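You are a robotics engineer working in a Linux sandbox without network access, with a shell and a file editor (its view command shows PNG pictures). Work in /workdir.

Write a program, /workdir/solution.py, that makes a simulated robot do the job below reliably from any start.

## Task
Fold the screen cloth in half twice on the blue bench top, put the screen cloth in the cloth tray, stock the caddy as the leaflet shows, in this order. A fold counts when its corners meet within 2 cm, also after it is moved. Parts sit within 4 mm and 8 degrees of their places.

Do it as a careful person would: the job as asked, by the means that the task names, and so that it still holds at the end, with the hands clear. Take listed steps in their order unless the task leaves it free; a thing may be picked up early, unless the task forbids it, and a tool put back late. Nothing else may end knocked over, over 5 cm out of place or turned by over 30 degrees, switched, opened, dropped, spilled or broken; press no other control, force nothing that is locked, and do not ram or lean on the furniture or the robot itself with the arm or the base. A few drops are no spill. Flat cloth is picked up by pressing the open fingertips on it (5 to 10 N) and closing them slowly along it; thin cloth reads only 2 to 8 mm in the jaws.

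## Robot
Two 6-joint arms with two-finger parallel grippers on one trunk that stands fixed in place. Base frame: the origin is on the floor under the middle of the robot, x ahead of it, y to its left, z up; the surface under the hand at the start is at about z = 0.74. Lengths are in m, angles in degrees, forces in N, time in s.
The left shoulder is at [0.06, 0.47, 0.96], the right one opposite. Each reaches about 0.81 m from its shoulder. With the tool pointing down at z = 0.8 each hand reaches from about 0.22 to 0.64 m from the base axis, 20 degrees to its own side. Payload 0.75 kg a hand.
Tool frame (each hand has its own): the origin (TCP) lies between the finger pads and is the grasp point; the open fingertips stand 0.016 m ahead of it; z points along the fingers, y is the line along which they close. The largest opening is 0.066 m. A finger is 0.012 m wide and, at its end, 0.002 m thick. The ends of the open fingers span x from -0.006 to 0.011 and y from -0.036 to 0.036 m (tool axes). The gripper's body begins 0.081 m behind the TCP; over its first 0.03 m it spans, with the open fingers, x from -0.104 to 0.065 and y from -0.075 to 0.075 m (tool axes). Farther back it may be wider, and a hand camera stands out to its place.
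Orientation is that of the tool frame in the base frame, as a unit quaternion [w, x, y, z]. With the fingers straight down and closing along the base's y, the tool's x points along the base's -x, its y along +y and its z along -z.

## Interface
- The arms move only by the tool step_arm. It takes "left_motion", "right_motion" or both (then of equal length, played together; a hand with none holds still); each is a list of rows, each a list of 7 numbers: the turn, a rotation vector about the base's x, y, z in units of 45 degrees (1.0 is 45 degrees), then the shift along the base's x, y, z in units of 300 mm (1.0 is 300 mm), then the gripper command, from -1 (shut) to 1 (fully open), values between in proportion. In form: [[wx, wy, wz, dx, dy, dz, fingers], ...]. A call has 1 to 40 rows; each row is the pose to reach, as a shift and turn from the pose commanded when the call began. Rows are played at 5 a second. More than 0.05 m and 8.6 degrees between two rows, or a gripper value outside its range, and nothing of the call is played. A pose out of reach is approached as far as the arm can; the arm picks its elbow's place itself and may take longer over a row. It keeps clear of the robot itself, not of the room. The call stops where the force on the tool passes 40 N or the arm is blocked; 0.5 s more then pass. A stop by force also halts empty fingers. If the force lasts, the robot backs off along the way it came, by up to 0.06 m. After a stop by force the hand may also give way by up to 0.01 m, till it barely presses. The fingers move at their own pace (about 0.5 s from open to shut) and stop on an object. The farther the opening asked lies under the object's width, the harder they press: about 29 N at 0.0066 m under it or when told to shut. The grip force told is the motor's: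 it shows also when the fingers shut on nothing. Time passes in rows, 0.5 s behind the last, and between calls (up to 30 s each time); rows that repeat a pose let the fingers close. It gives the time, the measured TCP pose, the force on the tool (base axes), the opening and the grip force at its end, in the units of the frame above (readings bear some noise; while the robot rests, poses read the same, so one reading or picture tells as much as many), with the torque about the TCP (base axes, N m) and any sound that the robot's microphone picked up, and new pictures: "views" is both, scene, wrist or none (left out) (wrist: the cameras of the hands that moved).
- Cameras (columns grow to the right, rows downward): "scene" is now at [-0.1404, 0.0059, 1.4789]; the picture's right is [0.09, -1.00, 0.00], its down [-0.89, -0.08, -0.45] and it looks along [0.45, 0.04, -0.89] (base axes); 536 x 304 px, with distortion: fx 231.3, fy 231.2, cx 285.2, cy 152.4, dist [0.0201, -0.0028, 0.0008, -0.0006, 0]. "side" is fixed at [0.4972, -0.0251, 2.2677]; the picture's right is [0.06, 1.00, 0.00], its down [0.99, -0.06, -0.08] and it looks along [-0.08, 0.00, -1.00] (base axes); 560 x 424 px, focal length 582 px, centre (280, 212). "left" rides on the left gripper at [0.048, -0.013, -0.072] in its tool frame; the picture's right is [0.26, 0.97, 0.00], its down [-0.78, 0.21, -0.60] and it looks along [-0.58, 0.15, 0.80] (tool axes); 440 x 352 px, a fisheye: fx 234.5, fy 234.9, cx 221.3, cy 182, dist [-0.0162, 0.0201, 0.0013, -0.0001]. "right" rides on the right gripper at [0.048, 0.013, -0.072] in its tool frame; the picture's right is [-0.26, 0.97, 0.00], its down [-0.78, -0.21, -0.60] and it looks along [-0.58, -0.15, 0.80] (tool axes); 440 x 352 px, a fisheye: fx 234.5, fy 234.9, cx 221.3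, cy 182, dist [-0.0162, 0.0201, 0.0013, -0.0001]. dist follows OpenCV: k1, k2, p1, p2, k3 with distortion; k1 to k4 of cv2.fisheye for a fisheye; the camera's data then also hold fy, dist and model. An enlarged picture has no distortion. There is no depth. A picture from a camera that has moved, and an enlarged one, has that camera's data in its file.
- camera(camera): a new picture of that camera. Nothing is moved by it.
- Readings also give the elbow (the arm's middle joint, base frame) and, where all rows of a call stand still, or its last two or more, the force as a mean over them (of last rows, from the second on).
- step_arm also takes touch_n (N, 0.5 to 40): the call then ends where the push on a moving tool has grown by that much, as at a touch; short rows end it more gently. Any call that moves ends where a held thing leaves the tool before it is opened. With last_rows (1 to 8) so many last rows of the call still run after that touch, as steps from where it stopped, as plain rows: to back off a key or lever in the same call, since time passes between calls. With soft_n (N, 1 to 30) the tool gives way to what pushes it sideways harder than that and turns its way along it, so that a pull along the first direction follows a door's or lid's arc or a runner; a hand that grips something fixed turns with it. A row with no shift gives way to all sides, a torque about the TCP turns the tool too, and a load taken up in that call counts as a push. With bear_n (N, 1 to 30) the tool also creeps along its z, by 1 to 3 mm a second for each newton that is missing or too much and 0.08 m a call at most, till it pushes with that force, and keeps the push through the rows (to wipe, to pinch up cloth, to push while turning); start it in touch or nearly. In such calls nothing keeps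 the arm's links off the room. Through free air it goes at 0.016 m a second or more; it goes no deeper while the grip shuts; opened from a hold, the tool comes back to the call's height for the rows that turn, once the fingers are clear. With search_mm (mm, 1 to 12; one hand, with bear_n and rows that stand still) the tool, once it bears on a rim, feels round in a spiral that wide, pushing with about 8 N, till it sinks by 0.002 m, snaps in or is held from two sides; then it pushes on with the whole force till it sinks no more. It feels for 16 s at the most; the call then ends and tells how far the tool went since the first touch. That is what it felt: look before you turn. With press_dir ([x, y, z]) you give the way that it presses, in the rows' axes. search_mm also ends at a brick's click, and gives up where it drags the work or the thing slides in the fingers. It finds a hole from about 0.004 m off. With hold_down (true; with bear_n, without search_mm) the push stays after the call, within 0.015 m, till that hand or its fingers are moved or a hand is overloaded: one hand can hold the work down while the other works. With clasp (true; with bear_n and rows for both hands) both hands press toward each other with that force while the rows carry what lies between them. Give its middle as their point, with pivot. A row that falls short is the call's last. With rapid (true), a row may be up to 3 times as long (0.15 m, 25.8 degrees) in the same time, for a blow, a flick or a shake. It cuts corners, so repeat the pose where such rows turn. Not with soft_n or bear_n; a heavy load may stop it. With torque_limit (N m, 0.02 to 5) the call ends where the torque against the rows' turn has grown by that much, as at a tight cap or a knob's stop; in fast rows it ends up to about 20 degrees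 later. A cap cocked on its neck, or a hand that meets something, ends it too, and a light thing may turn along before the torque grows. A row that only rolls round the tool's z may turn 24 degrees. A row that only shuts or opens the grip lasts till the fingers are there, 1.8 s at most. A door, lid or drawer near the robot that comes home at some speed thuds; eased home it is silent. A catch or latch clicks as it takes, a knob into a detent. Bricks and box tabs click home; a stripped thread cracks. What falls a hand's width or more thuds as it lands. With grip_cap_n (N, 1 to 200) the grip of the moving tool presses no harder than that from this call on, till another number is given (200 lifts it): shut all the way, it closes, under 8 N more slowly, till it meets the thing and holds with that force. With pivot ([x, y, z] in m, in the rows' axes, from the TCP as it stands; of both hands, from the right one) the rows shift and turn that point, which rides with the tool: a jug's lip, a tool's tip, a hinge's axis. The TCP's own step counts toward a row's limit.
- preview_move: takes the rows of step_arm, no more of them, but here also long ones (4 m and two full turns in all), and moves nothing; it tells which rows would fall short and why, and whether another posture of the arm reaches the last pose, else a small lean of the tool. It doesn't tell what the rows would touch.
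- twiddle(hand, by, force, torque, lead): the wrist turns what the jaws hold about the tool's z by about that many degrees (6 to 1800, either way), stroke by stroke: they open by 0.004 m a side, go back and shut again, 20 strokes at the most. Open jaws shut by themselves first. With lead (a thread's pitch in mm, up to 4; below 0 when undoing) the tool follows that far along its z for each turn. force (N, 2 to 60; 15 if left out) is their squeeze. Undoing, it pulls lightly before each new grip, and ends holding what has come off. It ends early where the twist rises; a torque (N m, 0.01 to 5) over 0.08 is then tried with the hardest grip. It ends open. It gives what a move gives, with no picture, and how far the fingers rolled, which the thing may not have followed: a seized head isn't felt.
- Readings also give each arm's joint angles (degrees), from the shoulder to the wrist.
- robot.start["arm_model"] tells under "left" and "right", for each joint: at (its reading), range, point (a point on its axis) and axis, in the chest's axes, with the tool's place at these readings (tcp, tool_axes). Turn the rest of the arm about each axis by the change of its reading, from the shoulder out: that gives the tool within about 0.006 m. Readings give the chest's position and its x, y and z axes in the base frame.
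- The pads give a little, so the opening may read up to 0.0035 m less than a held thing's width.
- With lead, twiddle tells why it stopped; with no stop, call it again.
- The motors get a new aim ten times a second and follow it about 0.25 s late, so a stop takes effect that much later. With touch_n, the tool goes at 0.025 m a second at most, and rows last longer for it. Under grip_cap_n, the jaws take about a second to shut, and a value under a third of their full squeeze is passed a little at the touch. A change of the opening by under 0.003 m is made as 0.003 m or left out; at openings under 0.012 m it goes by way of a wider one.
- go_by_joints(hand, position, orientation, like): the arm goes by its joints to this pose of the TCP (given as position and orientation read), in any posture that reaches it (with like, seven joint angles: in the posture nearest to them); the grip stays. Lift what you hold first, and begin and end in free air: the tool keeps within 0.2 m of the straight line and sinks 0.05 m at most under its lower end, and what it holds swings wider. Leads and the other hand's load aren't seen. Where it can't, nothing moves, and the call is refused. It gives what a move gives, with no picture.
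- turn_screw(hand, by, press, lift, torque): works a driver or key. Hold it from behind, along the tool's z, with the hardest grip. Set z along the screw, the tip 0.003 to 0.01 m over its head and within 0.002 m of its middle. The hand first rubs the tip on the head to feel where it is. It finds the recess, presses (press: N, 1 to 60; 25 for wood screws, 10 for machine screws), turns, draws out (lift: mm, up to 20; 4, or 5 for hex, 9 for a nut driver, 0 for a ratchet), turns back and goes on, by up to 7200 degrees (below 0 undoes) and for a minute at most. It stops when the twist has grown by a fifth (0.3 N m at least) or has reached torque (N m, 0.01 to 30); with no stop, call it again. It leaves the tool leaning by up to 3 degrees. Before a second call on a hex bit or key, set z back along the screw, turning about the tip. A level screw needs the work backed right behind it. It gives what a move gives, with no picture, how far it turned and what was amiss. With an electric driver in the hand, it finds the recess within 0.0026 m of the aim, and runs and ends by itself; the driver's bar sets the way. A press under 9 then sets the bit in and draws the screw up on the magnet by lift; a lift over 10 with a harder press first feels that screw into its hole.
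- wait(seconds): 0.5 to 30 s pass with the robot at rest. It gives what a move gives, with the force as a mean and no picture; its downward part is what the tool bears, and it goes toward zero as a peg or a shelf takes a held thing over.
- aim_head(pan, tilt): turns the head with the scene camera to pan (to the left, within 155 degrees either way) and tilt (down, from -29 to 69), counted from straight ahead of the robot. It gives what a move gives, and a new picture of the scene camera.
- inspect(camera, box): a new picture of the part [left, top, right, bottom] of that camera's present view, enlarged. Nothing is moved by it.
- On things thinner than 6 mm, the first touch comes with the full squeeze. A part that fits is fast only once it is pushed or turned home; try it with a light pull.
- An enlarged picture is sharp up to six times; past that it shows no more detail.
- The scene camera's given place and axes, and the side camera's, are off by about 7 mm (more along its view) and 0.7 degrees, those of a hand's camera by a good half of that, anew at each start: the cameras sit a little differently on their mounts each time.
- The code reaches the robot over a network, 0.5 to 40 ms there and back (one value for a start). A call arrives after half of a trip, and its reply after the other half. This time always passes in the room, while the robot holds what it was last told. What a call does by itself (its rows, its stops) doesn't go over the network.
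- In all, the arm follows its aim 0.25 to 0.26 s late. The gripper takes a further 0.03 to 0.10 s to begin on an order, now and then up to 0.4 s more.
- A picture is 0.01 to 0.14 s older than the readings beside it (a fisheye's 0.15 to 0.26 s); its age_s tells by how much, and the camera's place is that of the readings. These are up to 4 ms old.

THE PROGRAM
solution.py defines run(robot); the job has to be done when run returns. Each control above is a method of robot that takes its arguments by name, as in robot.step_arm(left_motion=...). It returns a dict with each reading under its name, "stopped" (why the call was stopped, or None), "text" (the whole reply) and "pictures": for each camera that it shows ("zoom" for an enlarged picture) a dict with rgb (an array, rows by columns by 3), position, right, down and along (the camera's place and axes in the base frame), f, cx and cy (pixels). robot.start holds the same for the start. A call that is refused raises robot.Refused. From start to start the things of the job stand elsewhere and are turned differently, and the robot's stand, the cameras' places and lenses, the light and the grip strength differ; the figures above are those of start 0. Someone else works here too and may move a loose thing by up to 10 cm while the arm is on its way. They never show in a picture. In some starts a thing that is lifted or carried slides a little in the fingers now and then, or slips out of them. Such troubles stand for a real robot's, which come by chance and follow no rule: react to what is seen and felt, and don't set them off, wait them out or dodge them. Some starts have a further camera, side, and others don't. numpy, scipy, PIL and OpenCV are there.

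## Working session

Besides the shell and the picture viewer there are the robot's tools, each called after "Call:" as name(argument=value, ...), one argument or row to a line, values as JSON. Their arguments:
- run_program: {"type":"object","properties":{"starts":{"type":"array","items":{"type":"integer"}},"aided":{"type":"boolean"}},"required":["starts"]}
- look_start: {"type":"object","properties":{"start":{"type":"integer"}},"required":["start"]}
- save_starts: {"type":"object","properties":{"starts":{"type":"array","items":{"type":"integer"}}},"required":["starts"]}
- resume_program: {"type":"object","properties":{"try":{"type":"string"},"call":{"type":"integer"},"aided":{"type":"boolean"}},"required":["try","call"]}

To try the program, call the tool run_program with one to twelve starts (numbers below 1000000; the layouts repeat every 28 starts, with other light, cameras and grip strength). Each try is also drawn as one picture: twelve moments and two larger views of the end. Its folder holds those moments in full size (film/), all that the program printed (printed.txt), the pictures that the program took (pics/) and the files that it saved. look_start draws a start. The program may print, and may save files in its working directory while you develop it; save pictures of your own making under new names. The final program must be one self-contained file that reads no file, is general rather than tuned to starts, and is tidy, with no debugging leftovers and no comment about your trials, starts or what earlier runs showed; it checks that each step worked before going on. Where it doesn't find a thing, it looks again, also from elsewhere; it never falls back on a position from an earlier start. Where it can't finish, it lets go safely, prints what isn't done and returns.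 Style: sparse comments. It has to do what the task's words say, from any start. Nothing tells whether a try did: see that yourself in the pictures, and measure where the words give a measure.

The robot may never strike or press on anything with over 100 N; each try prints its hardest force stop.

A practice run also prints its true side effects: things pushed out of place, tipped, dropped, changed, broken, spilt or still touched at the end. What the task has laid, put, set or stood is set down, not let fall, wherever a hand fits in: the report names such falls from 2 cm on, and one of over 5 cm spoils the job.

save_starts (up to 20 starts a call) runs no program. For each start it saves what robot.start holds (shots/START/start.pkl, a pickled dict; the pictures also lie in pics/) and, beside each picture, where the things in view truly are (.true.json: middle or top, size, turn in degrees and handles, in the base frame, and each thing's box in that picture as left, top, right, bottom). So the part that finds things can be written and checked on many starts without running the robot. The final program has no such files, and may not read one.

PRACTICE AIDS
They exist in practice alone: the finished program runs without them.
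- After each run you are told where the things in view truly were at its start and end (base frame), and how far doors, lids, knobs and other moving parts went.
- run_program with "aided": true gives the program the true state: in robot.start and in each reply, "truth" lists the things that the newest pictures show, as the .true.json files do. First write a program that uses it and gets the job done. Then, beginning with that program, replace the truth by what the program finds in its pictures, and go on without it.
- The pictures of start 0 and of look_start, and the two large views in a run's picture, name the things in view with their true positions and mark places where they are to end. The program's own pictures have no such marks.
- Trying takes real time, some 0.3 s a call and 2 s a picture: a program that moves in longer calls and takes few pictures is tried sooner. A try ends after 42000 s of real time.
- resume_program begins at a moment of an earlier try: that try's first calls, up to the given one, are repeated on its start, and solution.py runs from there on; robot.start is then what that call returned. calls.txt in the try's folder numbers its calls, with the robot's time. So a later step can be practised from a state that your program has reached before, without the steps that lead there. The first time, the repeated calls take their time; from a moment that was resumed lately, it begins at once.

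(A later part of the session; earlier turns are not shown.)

```bash
cd /workdir && cat exp/e81.py && cat exp/dbg.py && cat exp/h1.py && cat exp/e51.py && cat tools/tr.sh
```

```text
FROM='241' if START>=473 else '238'
def take_packet(rig, packet, gap=0.04, t=0.009):
    go(rig, {"left": across(rig, packet, -0.064, t, 0.06)}, {"left": gap}, rest=2)
    beyond = edge_near(rim_in(rig.wrist("left"), packet), [-0.072, t], -U, 0.02)
    straddle(rig, packet, across, -0.072 - beyond, t, -1, gap, 5, 5, 0.009)
    note("cloth", packet, "land")
    loose=A.get('loose',0.02)
    close_by(rig, packet.u, gap, (gap-loose)/2, 1, 0.006, 10, till=loose)
    rig.wrist('left')
    pose=rig.pose('left'); heel=tip_of(pose)-at(packet.u*loose/2,0)
    def rolled(deg,ahead=0.0):
        R=turn(at(-packet.v*np.radians(deg),0)); return pose_of(heel+R@(pose[:3]-heel-at(packet.u*ahead,0))+at(packet.u*A.get('adv',0.003)*deg/A['roll'],A.get('up',0.0)),R@axes(pose))
    rig.move({'left':[rolled(A['roll']*k) for k in (0.25,0.5,0.75,1)]},pace=0.004)
    note('rolled',(packet.local(tip_of(rig.pose('left')))-packet.local(heel))*1000,(tip_of(rig.pose('left'))[2]-BENCH)*1000,(heel[2]-BENCH)*1000,rig.gap('left')*1000,rig.reading['left_force']); rig.wrist('left')
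    d=(rolled(A['roll'],A.get('back',0.004))-rolled(A['roll']))[:3]
    rig.push({'left':[[0,0,0,*d*k,loose*(1-k)] for k in np.r_[np.linspace(0.2,1,5),1,1,1]]},grip_cap_n=10)
    rig.wrist('left')
    return True
def run(robot):
    rig,bench,frame,corner,overhang=restore(robot,'packet')
    frame = put_in_tray(rig, bench, Frame(frame.xy(*corner - 0.074), frame.angle))
    note('cloth',frame,'first')
def draw_packet(rig, packet, goal):
    hold = packet.local(tip_of(rig.pose("left")))-[A.get('short',0.008),0]
    note("cloth", packet, "hold", hold, rig.gap("left") * 1000)
    frames = [trailing(packet, goal, share) for share in np.linspace(0, 1, 21)]
    gone = np.cumsum(norm(np.diff([f.xy(*hold) for f in frames], axis=0)))
    heights = np.minimum(np.interp(gone, [0, 0.015, 0.04, 0.1, 0.2], [0.008, 0.025, 0.037, 0.046, 0.052]),
                         np.interp(gone[-1] - gone, [0, 0.04, 0.08], [0.021, 0.043, 0.052]))
    poses = [across(rig, f, hold[0] + 0.4 * max(0, z - 0.02), hold[1], z, min(38, 12 + 1200 * way)) for f, way, z in zip(frames[1:], gone, heights)]
    a=0
    for b in (1,3,6,9,12,15,18,20):
        rig.move({"left": poses[a:b]}, pace=0.012); a=b
        note("cloth", frames[b], "w%d"%(gone[b-1]*1000), rig.gap("left") * 1000)
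    rig.grip({"left": 0.02}, rows=2, rest=1, grip_cap_n=200)
    go(rig, {"left": [across(rig, goal, hold[0] - s, hold[1], z, 38) for s, z in ((0.022, 0.028), (0.035, 0.07))]}, {"left": 0.036}, pace=0.008)
    return goal
import os,time,pickle
np.set_printoptions(precision=4,suppress=True,linewidth=200)
_LOG=open('log.txt','w',buffering=1)
def log(*a): print(*a,file=_LOG)
START=int(os.getcwd().split('start')[-1].split('_')[0]); K=START//28
class Spy:
    def __init__(s,rb): s.rb=rb; s.start=rb.start; s.Refused=rb.Refused; s.T={t['name']:t for t in rb.start.get('truth',[])}; s.T0=dict(s.T); s.n=0
    def __getattr__(s,n):
        def f(**k):
            r=getattr(s.rb,n)(**k); s.n+=1
            for t in r.get('truth',[]) or []:
                o=s.T.get(t['name']); key='centre' if 'centre' in t else 'top'
                if o and key in t and t['name']!='screen cloth' and abs(o[key][2]-t[key][2])<0.002 and abs(t[key][2]-s.T0.get(t['name'],o)[key][2])<0.002 and np.hypot(*(np.array(o[key])-t[key])[:2])>0.008: log('MOVED call',s.n,t['name'],o[key],t[key])
                if o and t['name']=='screen cloth' and min(o['lies_open'],t['lies_open'])>0.95 and np.hypot(*(np.array(o[key])-t[key])[:2])>0.008: log('MOVED call',s.n,t['name'],o[key],t[key])
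                s.T[t['name']]=t
            if r.get('stopped'): log('STOP call',s.n,r['stopped'])
            elif n=='step_arm' and any(w in r['text'] for w in('short','reach','could not','limit')): log('SHORT call',s.n,[l[max(0,max(l.find(w) for w in('short','reach','limit'))-100):][:200] for l in r['text'].split('\n') if any(w in l for w in('short','reach','could not','limit'))][0][-200:])
            return r
        return f
def st(rig,tag,*hs):
    for h in hs or HANDS: log(tag,'#',rig.robot.n,h,rig.pose(h).round(3),'gap',rig.gap(h),'F',rig.reading[h+'_force'],rig.reading[h+'_grip_force'])
def tc(rig): return np.array(rig.robot.T['screen cloth']['own_corners'])

RIG=[None]; KEEP={}; NK=[0]
def keep(tag,v,**k):
    cv2.imwrite('s_%s.png'%tag,v.rgb[...,::-1].astype(np.uint8)); d=dict(v.__dict__); d['rgb']=v.rgb.astype(np.uint8); d['likeness']={}
    pickle.dump(dict(view=d,truth=dict(RIG[0].robot.T),**k),open('k_%s.pkl'%tag,'wb'))
_w=Rig.wrist; _z=Rig.zoom
def _wr(self,h,box=None):
    v=_w(self,h,box); keep('%03d%s'%(self.robot.n,h[0]),v); return v
def _zo(self,p):
    v=_z(self,p); keep('%03dz'%self.robot.n,v); return v
Rig.wrist=_wr; Rig.zoom=_zo
mm=lambda a:' '.join('(%s)'%' '.join('%.0f'%(1000*v) for v in r) for r in a)
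SC=[None]
def world(rig):
    """truth -> calibrated frame, by the spread cloth"""
    v,T=SC[0]; C=corners_in(rig,v); C=np.array([C[norm(C-t).argmin()] for t in T]); ang,sh=rigid_fit(T,C)
    return lambda xy: spun(np.array(xy)[...,:2],ang)+sh
_sc=see_cloth
def see_cloth(rig):
    v=_sc(rig)
    if rig.robot.T['screen cloth']['lies_open']>0.95 or SC[0] is None: SC[0]=v,tc(rig)[:,:2]
    return v
def fmt(a): return ' '.join('%.1f'%x if isinstance(x,float) else str(np.round(x,1)) if isinstance(x,np.ndarray) else str(x) for x in a)
def true_off(rig,p):
    t=rig.robot.T[p.name]; C=rig.robot.T['cleaning caddy']; return 'true %s z%.0f t%d'%(((t['centre'][:2]-spun(p.hole,C['yaw'])-C['centre'][:2])*1000).round(1),(t['foot_top_z'][0]-CADDY_TOP)*1000,t['tilt'])
def note(tag,*a):
    rig=RIG[0]; T=rig.robot.T; n='#%d'%rig.robot.n
    if tag=='tray': t=a[0].tray; log('N tray',n,t and ((t.origin-world(rig)(T['cloth tray inside']['top']))*1000).round(),a[0].edge)
    elif tag=='parts':
        to=world(rig); log('N parts',n,'caddy %.2f'%a[1],((a[0].caddy[:2]-to(T['cleaning caddy']['centre']))*1000).round(),' '.join('%.2f/%.0f'%(e,1000*norm(xy[:2]-to(T[p.name]['centre']))) for p,(xy,e) in a[2].items()))
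    elif tag=='cloth':
        f=a[0]; rig.zoom(around(f.xy(0.0),0.2)); t=T['screen cloth']; Q=tc(rig)[[3,0,1,2]]; L=np.c_[f.local(world(rig)(Q)),Q[:,2]-0.741]
        ex=[(np.array([np.nan if y is None else y for y in x])*1000) if isinstance(x,(list,np.ndarray)) else x for x in a[2:]]
        if a[1] in('f1','take','far'): txt=mm([L[1]-L[0],L[2]-L[3]])+' c3,c2 '+mm(L[[0,3],:2])
        else: txt=mm(L[1:]-L[0])+' max %.0f top %.0f c3 '%(1000*norm(Q[:,None]-Q).max(),t['top_z']*1000-740)+mm(L[:1])
        log('C',a[1],n,txt,fmt(ex))
    elif tag=='hang':
        f=a[0]; rig.zoom(around(f.xy(0.0),0.2)); Q=tc(rig)[[3,0,1,2]]; log('N hang',n,mm(np.c_[f.local(world(rig)(Q)),Q[:,2]-0.741]))
    elif tag=='save': save(*a)
    elif tag=='look': rig.wrist(a[0])
    elif tag=='FAILED': log('FAILED',n,*a)
    elif a and isinstance(a[0],Part): log('P',tag,n,fmt([('%.2f'%x if isinstance(x,float) else x) for x in a[1:]]),true_off(rig,a[0]) if tag in('over','left','trouble','slid','held') else '')
    else: log('N',tag,n,fmt(a))
_run=run
BN=[None]; _bi=Bench.__init__
def _binit(self,rig): _bi(self,rig); BN[0]=self
Bench.__init__=_binit
_ri=Rig.__init__
def _init(self,robot): _ri(self,robot); RIG[0]=self
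Rig.__init__=_init
def run(robot):
    _run(Spy(robot)); rig=RIG[0]; rig.aim_head(0,50); rig.zoom(area((0.2,-0.6),(0.7,0.6))); T=rig.robot.T; Q=tc(rig); tr=T['cloth tray inside']['top']
    log('R cloth max %.0f xy %.0f off %s'%(1000*norm(Q[:,None]-Q).max(),1000*norm((Q[:,None]-Q)[...,:2]).max(),mm([np.array(T['screen cloth']['centre'])-tr])),'| parts',*['ok' if norm(T[p.name]['centre'][:2]-spun(p.hole,T['cleaning caddy']['yaw'])-T['cleaning caddy']['centre'][:2])<0.004 and T[p.name]['tilt']<8 and abs(T[p.name]['foot_top_z'][0]-0.745)<0.003 else true_off(rig,p) for p in PARTS])
def plain(o):
    if isinstance(o,Part): return ('Part',o.name)
    if isinstance(o,(View,Frame,Arm)): return (type(o).__name__,{k:({} if k=='likeness' else v) for k,v in o.__dict__.items()})
    return ('raw',o)
def unplain(o):
    if o[0]=='Part': return [p for p in PARTS if p.name==o[1]][0]
    if o[0]=='raw': return o[1]
    x=globals()[o[0]].__new__(globals()[o[0]]); x.__dict__.update(o[1]); return x
def save(tag,b,*more):
    rig=RIG[0]; b=b or BN[0]; rig.grip({'left':rig.arms['left'].order}); log('SAVE',tag,rig.robot.n)
    pickle.dump(dict(x=rig.calibration.x,arms={h:plain(a) for h,a in rig.arms.items()},whole=plain(rig.whole),head=rig.head,reading={k:v for k,v in rig.reading.items() if k!='pictures'},T=rig.robot.T,sc=(plain(SC[0][0]),SC[0][1]),
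      parts={p.name:f for p,f in b.parts.items()},seated=[p.name for p in b.seated],caddy=b.caddy,tray=plain(b.tray),edge=b.edge,more=[plain(m) for m in more]),open('state_%s.pkl'%tag,'wb'))
def restore(robot,tag):
    import glob
    d=pickle.load(open(sorted(glob.glob('/workdir/runs/%s_start%d/state_%s.pkl'%(globals().get('FROM','*'),START,tag)))[0],'rb')); rig=RIG[0]=Rig.__new__(Rig); rig.robot=Spy(robot); rig.robot.T=d['T']
    rig.arms={h:unplain(a) for h,a in d['arms'].items()}; rig.calibration=Calibration(rig.arms); rig.calibration.x=d['x']; rig.calibration.solve(0); rig.whole=unplain(d['whole']); rig.head=d['head']; rig.reading=d['reading']; SC[0]=unplain(d['sc'][0]),d['sc'][1]
    b=Bench(rig); P={p.name:p for p in PARTS}; b.parts={P[n]:f for n,f in d['parts'].items()}; b.seated=[P[n] for n in d['seated']]; b.caddy=d['caddy']; b.tray=unplain(d['tray']); b.edge=d['edge']
    return rig,b,*[unplain(m) for m in d['more']]
_dc=do_cloth
def do_cloth(rig,bench,undone):
    try: _dc(rig,bench,undone)
    except Failed as e: note("FAILED",e)
    undone[:]=['x']; raise Failed('end')
#!/bin/sh
cd /workdir; for r in "$@"; do for d in runs/${r}_*; do echo $d; grep -E "^C|STOP|SHORT|FAIL|rolled" $d/log.txt | cut -c1-150; grep "N packet" $d/log.txt | tail -1; done; done
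```

```bash
cd /workdir && cat src/b_rig.py src/g_run.py
```

```text
class Arm:
    JOINTS = [0, 1, 3, 4, 5, 6]
    REACH = 0.592
    SAG = np.radians([0, -3.0, -1.27, -2.0, -0.95, 0])
    STICK = np.radians([[0.18, 0.33, 0.21, 0.16, 0.23, 0.21], [0, 1.82, 0.84, 0, 0, 0]])

    def __init__(self, start, hand):
        model, chest = start["arm_model"][hand], np.array(start["chest position"])
        self.home = np.radians(model["at"])[self.JOINTS]
        self.range = np.radians(model["range"])[self.JOINTS] + [0.025, -0.025]
        self.points = np.array(model["point"])[self.JOINTS] + chest
        self.dirs = unit(np.array(model["axis"])[self.JOINTS])
        self.tcp = np.array(model["tcp"]) + chest
        self.tool = Rotation.from_matrix(np.array(model["tool_axes"]).T).as_matrix()
        self.shoulder = self.points[1].copy()
        self.hand_length = norm(self.tcp - self.points[4])
        self.aim, self.doubt = None, 0.0
        self.order = float(np.clip(start[hand + "_finger_gap"], 0, FULL_GAP))

    def chain(self, q):
        R, t, points, dirs = np.eye(3), np.zeros(3), [], []
        for point, axis, angle in zip(self.points, self.dirs, q - self.home):
            points.append(R @ point + t)
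            dirs.append(R @ axis)
            Q = turn(dirs[-1] * angle)
            R, t = Q @ R, Q @ (t - points[-1]) + points[-1]
        return R @ self.tcp + t, R @ self.tool, np.array(points), np.array(dirs)

    def forward(self, q):
        return self.chain(q)[:2]

    def inverse(self, p, R, q, reach=REACH + 0.012):
        wrist = p - R[:, 2] * self.hand_length - self.points[1]
        p = p - unit(wrist) * max(0.0, norm(wrist) - reach)
        for _ in range(40):
            here, now, points, dirs = self.chain(q)
            miss = np.r_[p - here, turn_of(R @ now.T)]
            if np.abs(miss).max() < 2e-5:
                break
            J = np.c_[np.cross(dirs, here - points), dirs].T
            step = np.linalg.solve(J.T @ J + 1e-6 * np.eye(6), J.T @ miss)
            q = q + step / max(1.0, np.abs(step).max() / 0.3)
        return q

    def band(self, q):
        """A joint rests while its aim leads it by its sag, give or take its friction; both grow with the lever."""
        tcp, _, points, dirs = self.chain(q)
        lever = (np.cross(UP, np.array([tcp, points[4], points[4], tcp, tcp, tcp]) - points) * dirs).sum(1)
        return self.SAG * lever, self.STICK[0] + self.STICK[1] * np.abs(lever)

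    def aimed(self, q):
        return self.inverse(*self.aim, q)

    def guess_aim(self, q, sagged):
        self.aim, self.doubt = self.forward(q + sagged * self.band(q)[0]), 4.0

    def learn_aim(self, q, expected):
        """Corrects the reckoned aim by how far the joints are from where they should have come to rest."""
        limit = np.radians(0.4 + self.doubt)
        gain = self.doubt / (self.doubt + 1)
        self.aim = self.forward(self.aimed(q) + gain * np.clip(q - expected, -limit, limit))
        self.doubt = gain + 0.03

    def stretch(self, pose):
        return norm(pose[:3] - axes(pose)[:, 2] * self.hand_length - self.shoulder)

    def outward(self, xy):
        return bearing(np.asarray(xy)[..., :2] - self.shoulder[:2])

    def unwound(self, pose):
        """The same pose, its heading counted the way that the wrist can roll to it."""
        pose = np.array(pose, float)
        out = self.outward(pose)
        pose[3] = out + wrap(pose[3] - out)
        return pose


class Calibration:
    """Errors of the scene camera, the joints and the hand cameras, fitted to all that was seen."""
    SPAN = {"scene": slice(0, 6), "left": slice(6, 21), "right": slice(21, 36)}
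    HAND_SPREAD = np.r_[[0.005] * 3, np.radians([0.4] * 3 + [1.5, 1, 1, 3, 3, 2]), [0.008] * 3]
    SPREAD = np.r_[[0.009] * 3, np.radians([0.7] * 3), HAND_SPREAD, HAND_SPREAD]

    def __init__(self, arms):
        self.arms, self.x, self.terms = arms, np.zeros(36), []

    def joint_error(self, hand, x=None):
        x = (self.x if x is None else x)[self.SPAN[hand]]
        arm = self.arms[hand]
        return x[6:12], x[12:] + arm.tcp - arm.forward(arm.home + x[6:12])[0]

    def carried(self, hand, q, p, R, x=None):
        """Where something truly is that the readings at joints q put at p, R."""
        offset, shift = self.joint_error(hand, x)
        (a, A), (b, B) = self.arms[hand].forward(q), self.arms[hand].forward(q + offset)
        return B @ A.T @ (p - a) + b + shift, B @ A.T @ R

    def mounted(self, view, x):
        (p, R), error = view.given, x[self.SPAN[view.owner]]
        return p + R @ error[:3], R @ turn(error[3:6])

    def camera(self, view, x):
        p, R = self.mounted(view, x)
        return (p, R) if view.owner == "scene" else self.carried(view.owner, view.q, p, R, x)

    def place(self, view):
        view.p, view.R = self.camera(view, self.x)
        if view.owner != "scene":
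            view.tool = self.carried(view.owner, view.q, *view.read_tool)
        return view

    def add_tips(self, view, tips, pixels):
        p, R = view.read_tool
        points, rays = p + tips @ R.T, view.rays(pixels)

        def miss(x):
            c, C = self.mounted(view, x)
            return np.cross(unit((points - c) @ C), rays)[:, :2].ravel() / 0.004
        self.terms.append(((view.owner,), miss))

    def add_shared(self, view, pixels, scene, scene_pixels, z, spread, across=None):
        """Points on a level that both views show; with across, only that direction is known."""
        rays, scene_rays = view.rays(pixels), scene.rays(scene_pixels)

        def miss(x):
            d = meet_level(*self.camera(view, x), rays, z) - meet_level(*self.camera(scene, x), scene_rays, z)
            return (d.ravel() if across is None else (d * across).sum(1)) / spread
        self.terms.append(((view.owner, "scene"), miss))

    def solve(self, rounds=4):
        for _ in range(rounds):
            H, g = np.eye(36), self.x / self.SPREAD
            for owners, miss in self.terms:
                r = miss(self.x)
                J = np.zeros((len(r), 36))
                for i in np.concatenate([np.arange(36)[self.SPAN[o]] for o in owners]):
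                    x = self.x.copy()
                    x[i] += 1e-3 * self.SPREAD[i]
                    J[:, i] = (miss(x) - r) / 1e-3
                w = 1 / (1 + (r / 1.5) ** 2)
                H, g = H + J.T @ (J * w[:, None]), g + J.T @ (r * w)
            self.x = self.x - np.linalg.solve(H, g) * self.SPREAD
        for hand, arm in self.arms.items():
            arm.shoulder = arm.points[1] + self.joint_error(hand)[1]


class Rig:
    """The robot in calibrated poses, with the sag and friction of its joints made up for."""

    def __init__(self, robot):
        self.robot, self.reading = robot, dict(robot.start)
        self.arms = {hand: Arm(robot.start, hand) for hand in HANDS}
        self.calibration = Calibration(self.arms)
        self.whole, self.head = View(robot.start["pictures"]["scene"], "scene"), None
        for hand, arm in self.arms.items():
            arm.guess_aim(self.joints(hand), 0.8)

    def take(self, reply):
        self.reading.update(reply)
        return reply

    def read_tool(self, hand):
        w, x, y, z = self.reading[hand + "_orientation"]
        return np.array(self.reading[hand + "_position"]), Rotation.from_quat([x, y, z, w]).as_matrix()

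    def joints(self, hand):
        rough = np.radians(self.reading[hand + "_joint angles"])[Arm.JOINTS]
        return self.arms[hand].inverse(*self.read_tool(hand), rough)

    def pose(self, hand):
        true = self.calibration.carried(hand, self.joints(hand), *self.read_tool(hand))
        return self.arms[hand].unwound(pose_of(*true))

    def gap(self, hand):
        return self.reading[hand + "_finger_gap"]

    def aim_head(self, pan, tilt):
        if self.head != (pan, tilt):
            self.head = pan, tilt
            self.whole = View(self.take(self.robot.aim_head(pan=pan, tilt=tilt))["pictures"]["scene"], "scene")

    def scene(self):
        self.whole = View(self.robot.camera(camera="scene")["pictures"]["scene"], "scene")
        return self.calibration.place(self.whole)

    def zoom(self, points):
        """An enlarged scene picture that holds these points."""
        pixels = self.calibration.place(self.whole).pixel(np.reshape(points, (-1, 3)))
        size = self.whole.size
        half = size / 2 * np.clip(((np.ptp(pixels, axis=0) + 6) / size).max(), 1 / 6, 1)
        middle = np.clip((pixels.min(0) + pixels.max(0)) / 2, half, size - half)
        box = [int(v) for v in np.r_[middle - half, middle + half]]
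        return self.calibration.place(View(self.robot.inspect(camera="scene", box=box)["pictures"]["zoom"], "scene"))

    def wrist(self, hand, box=None):
        if box is None:
            view = View(self.robot.camera(camera=hand)["pictures"][hand], hand)
        else:
            view = View(self.robot.inspect(camera=hand, box=[int(v) for v in box])["pictures"]["zoom"], hand)
        view.q, view.read_tool, view.gap = self.joints(hand), self.read_tool(hand), self.gap(hand)
        return self.calibration.place(view)

    def send(self, steps, **options):
        """Plays rows of turn (radians), shift and opening, keeping track of the aims; False if they were cut short."""
        motions = {hand + "_motion": np.c_[rows[:, :3] / (np.pi / 4), rows[:, 3:6] / 0.3,
                                           np.clip(2 * rows[:, 6] / FULL_GAP - 1, -1, 1)].tolist() for hand, rows in steps.items()}
        reply = self.take(self.robot.step_arm(**motions, **options))
        short = "approached as far as" in reply["text"]
        for hand, arm in self.arms.items():
            if hand in steps:
                last = steps[hand][-1]
                arm.aim, arm.order = (arm.aim[0] + last[3:6], turn(last[:3]) @ arm.aim[1]), last[6]
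            if reply["stopped"] or short and hand in steps:
                arm.guess_aim(self.joints(hand), 0 if reply["stopped"] else 1)
        return not (reply["stopped"] or short)

    def move(self, paths, gaps=None, pace=0.03, rest=1, **options):
        """Leads each hand through its poses, all in step; False if the way was cut short."""
        paths = {h: np.array([self.pose(h)] + [self.arms[h].unwound(p) for p in np.reshape(path, (-1, 6))])
                 for h, path in paths.items()}
        spans = np.max([[norm(np.diff(p[:, :3], axis=0)), norm(np.diff(p[:, 3:], axis=0)) * 0.005] for p in paths.values()], axis=0)
        counts = (np.maximum(spans[0] / pace, spans[1] / 0.0275)).astype(int) + 1
        marks = np.concatenate([k + np.linspace(0, 1, n + 1)[1:] for k, n in enumerate(counts)])
        ease = [0.45, 0.13] if spans[:, -1].max() / counts[-1] > 0.009 else []
        marks = np.r_[marks[:-1], marks[-1] - np.array(ease + [0] * (rest + 1)) / counts[-1]]
        for hand, gap in (gaps or {}).items():
            self.arms[hand].order = gap
        for part in np.array_split(marks, (len(marks) + 39) // 40):
            steps, expected = {}, {}
            for hand, path in paths.items():
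                poses = np.array([np.interp(part, np.arange(len(path)), column) for column in path.T]).T
                steps[hand], expected[hand] = self.rows(hand, poses)
            if not self.send(steps, **options):
                return False
        for hand, q in expected.items():
            self.arms[hand].learn_aim(self.joints(hand), q)
        return True

    def rows(self, hand, poses):
        """Rows that bring the hand to these poses, and the joint angles that they should end in."""
        arm, q, rows = self.arms[hand], self.joints(hand), []
        offset, shift = self.calibration.joint_error(hand)
        sag, friction = arm.band(q)
        lead, expected, step = arm.aimed(q) - q - sag, q, np.zeros(6)
        for pose in poses:
            q_next = np.clip(arm.inverse(pose[:3] - shift, axes(pose), q + offset, Arm.REACH + 0.003) - offset, *arm.range.T)
            sag, friction = arm.band(q_next)
            lead, q = np.clip(lead + 30 * (q_next - q), -friction, friction), q_next
            expected = np.clip(expected, q + lead - friction, q + lead + friction)
            p, R = arm.forward(q + sag + lead)
            change = np.r_[turn_of(R @ arm.aim[1].T @ turn(step[:3]).T), p - arm.aim[0] - step[3:]]
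            change /= max(1.0, norm(change[:3]) / np.radians(8.4), norm(change[3:]) / 0.049)
            step = np.r_[turn_of(turn(change[:3]) @ turn(step[:3])), step[3:] + change[3:]]
            rows.append([*step, arm.order])
        return np.array(rows), expected

    def push(self, steps, **options):
        """Plain rows of turn (degrees), shift and opening, which keep whatever the hand bears on."""
        return self.send({hand: np.reshape(rows, (-1, 7)) * np.r_[[np.pi / 180] * 3, [1] * 4] for hand, rows in steps.items()}, **options)

    def press(self, goals, force):
        """Lowers hands that are on their way down till they bear on what lies under them; True if all do.

        The push comes from the shoulder alone, so that the fingers do not creep.
        """
        free = {hand: np.clip(self.reading[hand + "_force"][2], 2, 7) for hand in goals}
        for _ in range(12):
            steps = {}
            for hand, goal in goals.items():
                pose, load = self.pose(hand), self.reading[hand + "_force"][2] - free[hand]
                if load < force - 1.5:
                    fall, lever = np.clip(pose[2] - goal[2], 0, 0.006) * (load < 2), pose[:3] - self.arms[hand].shoulder
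                    swing = np.cross(UP, lever) / (lever[:2] @ lever[:2]) * min((force - load) / STIFFNESS * 0.8, 0.006 - fall)
                    level = np.clip(np.degrees(turn_of(axes(goal) @ axes(pose).T)) * [0.5, 0.5, 0], -0.5, 0.5)
                    steps[hand] = [*level + np.degrees(swing), *np.cross(swing, lever) - fall * UP, self.arms[hand].order]
            if not steps or not self.push(steps):
                return not steps
        return False

    def grip(self, gaps, rows=1, rest=0, **options):
        steps = {hand: np.r_[np.linspace(self.arms[hand].order, gap, rows + 1)[1:], [gap] * rest] for hand, gap in gaps.items()}
        return self.send({hand: np.c_[np.zeros((len(step), 6)), step] for hand, step in steps.items()}, **options)




def let_go(rig):
    """Lowers what the hands still hold till it rests, opens them and takes them away."""
    for hand in HANDS:
        if rig.arms[hand].order < 0.005 < 5 * rig.gap(hand):
            pose = rig.pose(hand)
            rig.move({hand: raised(pose, min(0, BENCH + 0.03 - pose[2]))}, pace=0.005, touch_n=8)
    rig.grip({hand: max(0.03, min(FULL_GAP, rig.gap(hand) + 0.01)) for hand in HANDS}, rows=3, rest=1, grip_cap_n=200)
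    for hand in HANDS:
        pose = rig.pose(hand)
        rig.move({hand: [raised(pose, max(0, BENCH + 0.21 - pose[2])), PARK[hand]]})


def do_cloth(rig, bench, undone):
    line, span, frame = take_cloth(rig, bench)
    lay_strip(rig, line, span, frame)
    corner = fold_strip(rig, frame)
    note("cloth", frame, "f2")
    flatten(rig, frame, 0.0, corner - [0.007, 0.004], 0.018)
    corner, overhang = even_up(rig, frame, 0.0, corner)
    note("save", "packet", bench, frame, corner, overhang)
    undone.pop(0)
    frame = put_in_tray(rig, bench, Frame(frame.xy(*corner - 0.074), frame.angle))
    note("save", "tray", bench, frame)
    even_up(rig, frame, TRAY_FLOOR, np.array([0.074, 0.068]), 0.6 * overhang)
    park(rig, "left")
    undone.pop(0)


def run(robot):
    rig = Rig(robot)
    bench = Bench(rig)
    undone = ["folding the cloth", "putting it in the tray"] + ["stocking the " + part.name for part in PARTS]
    try:
        park(rig, *HANDS)
        for hand, side in (("right", -1), ("left", 1)):
            calibrate(rig, hand, side)
        bench.see_tray()
        bench.survey()
        park(rig, "right")
        do_cloth(rig, bench, undone)
        bench.survey()
        for part in PARTS:
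            Errand(bench, part).persist(Errand.insert)
            undone.pop(0)
        park(rig, "right")
    except (Failed, robot.Refused) as trouble:
        note("FAILED", trouble)
        print(f"Stopped: {trouble}. Not done: {', '.join(undone)}.")
        let_go(rig)
```

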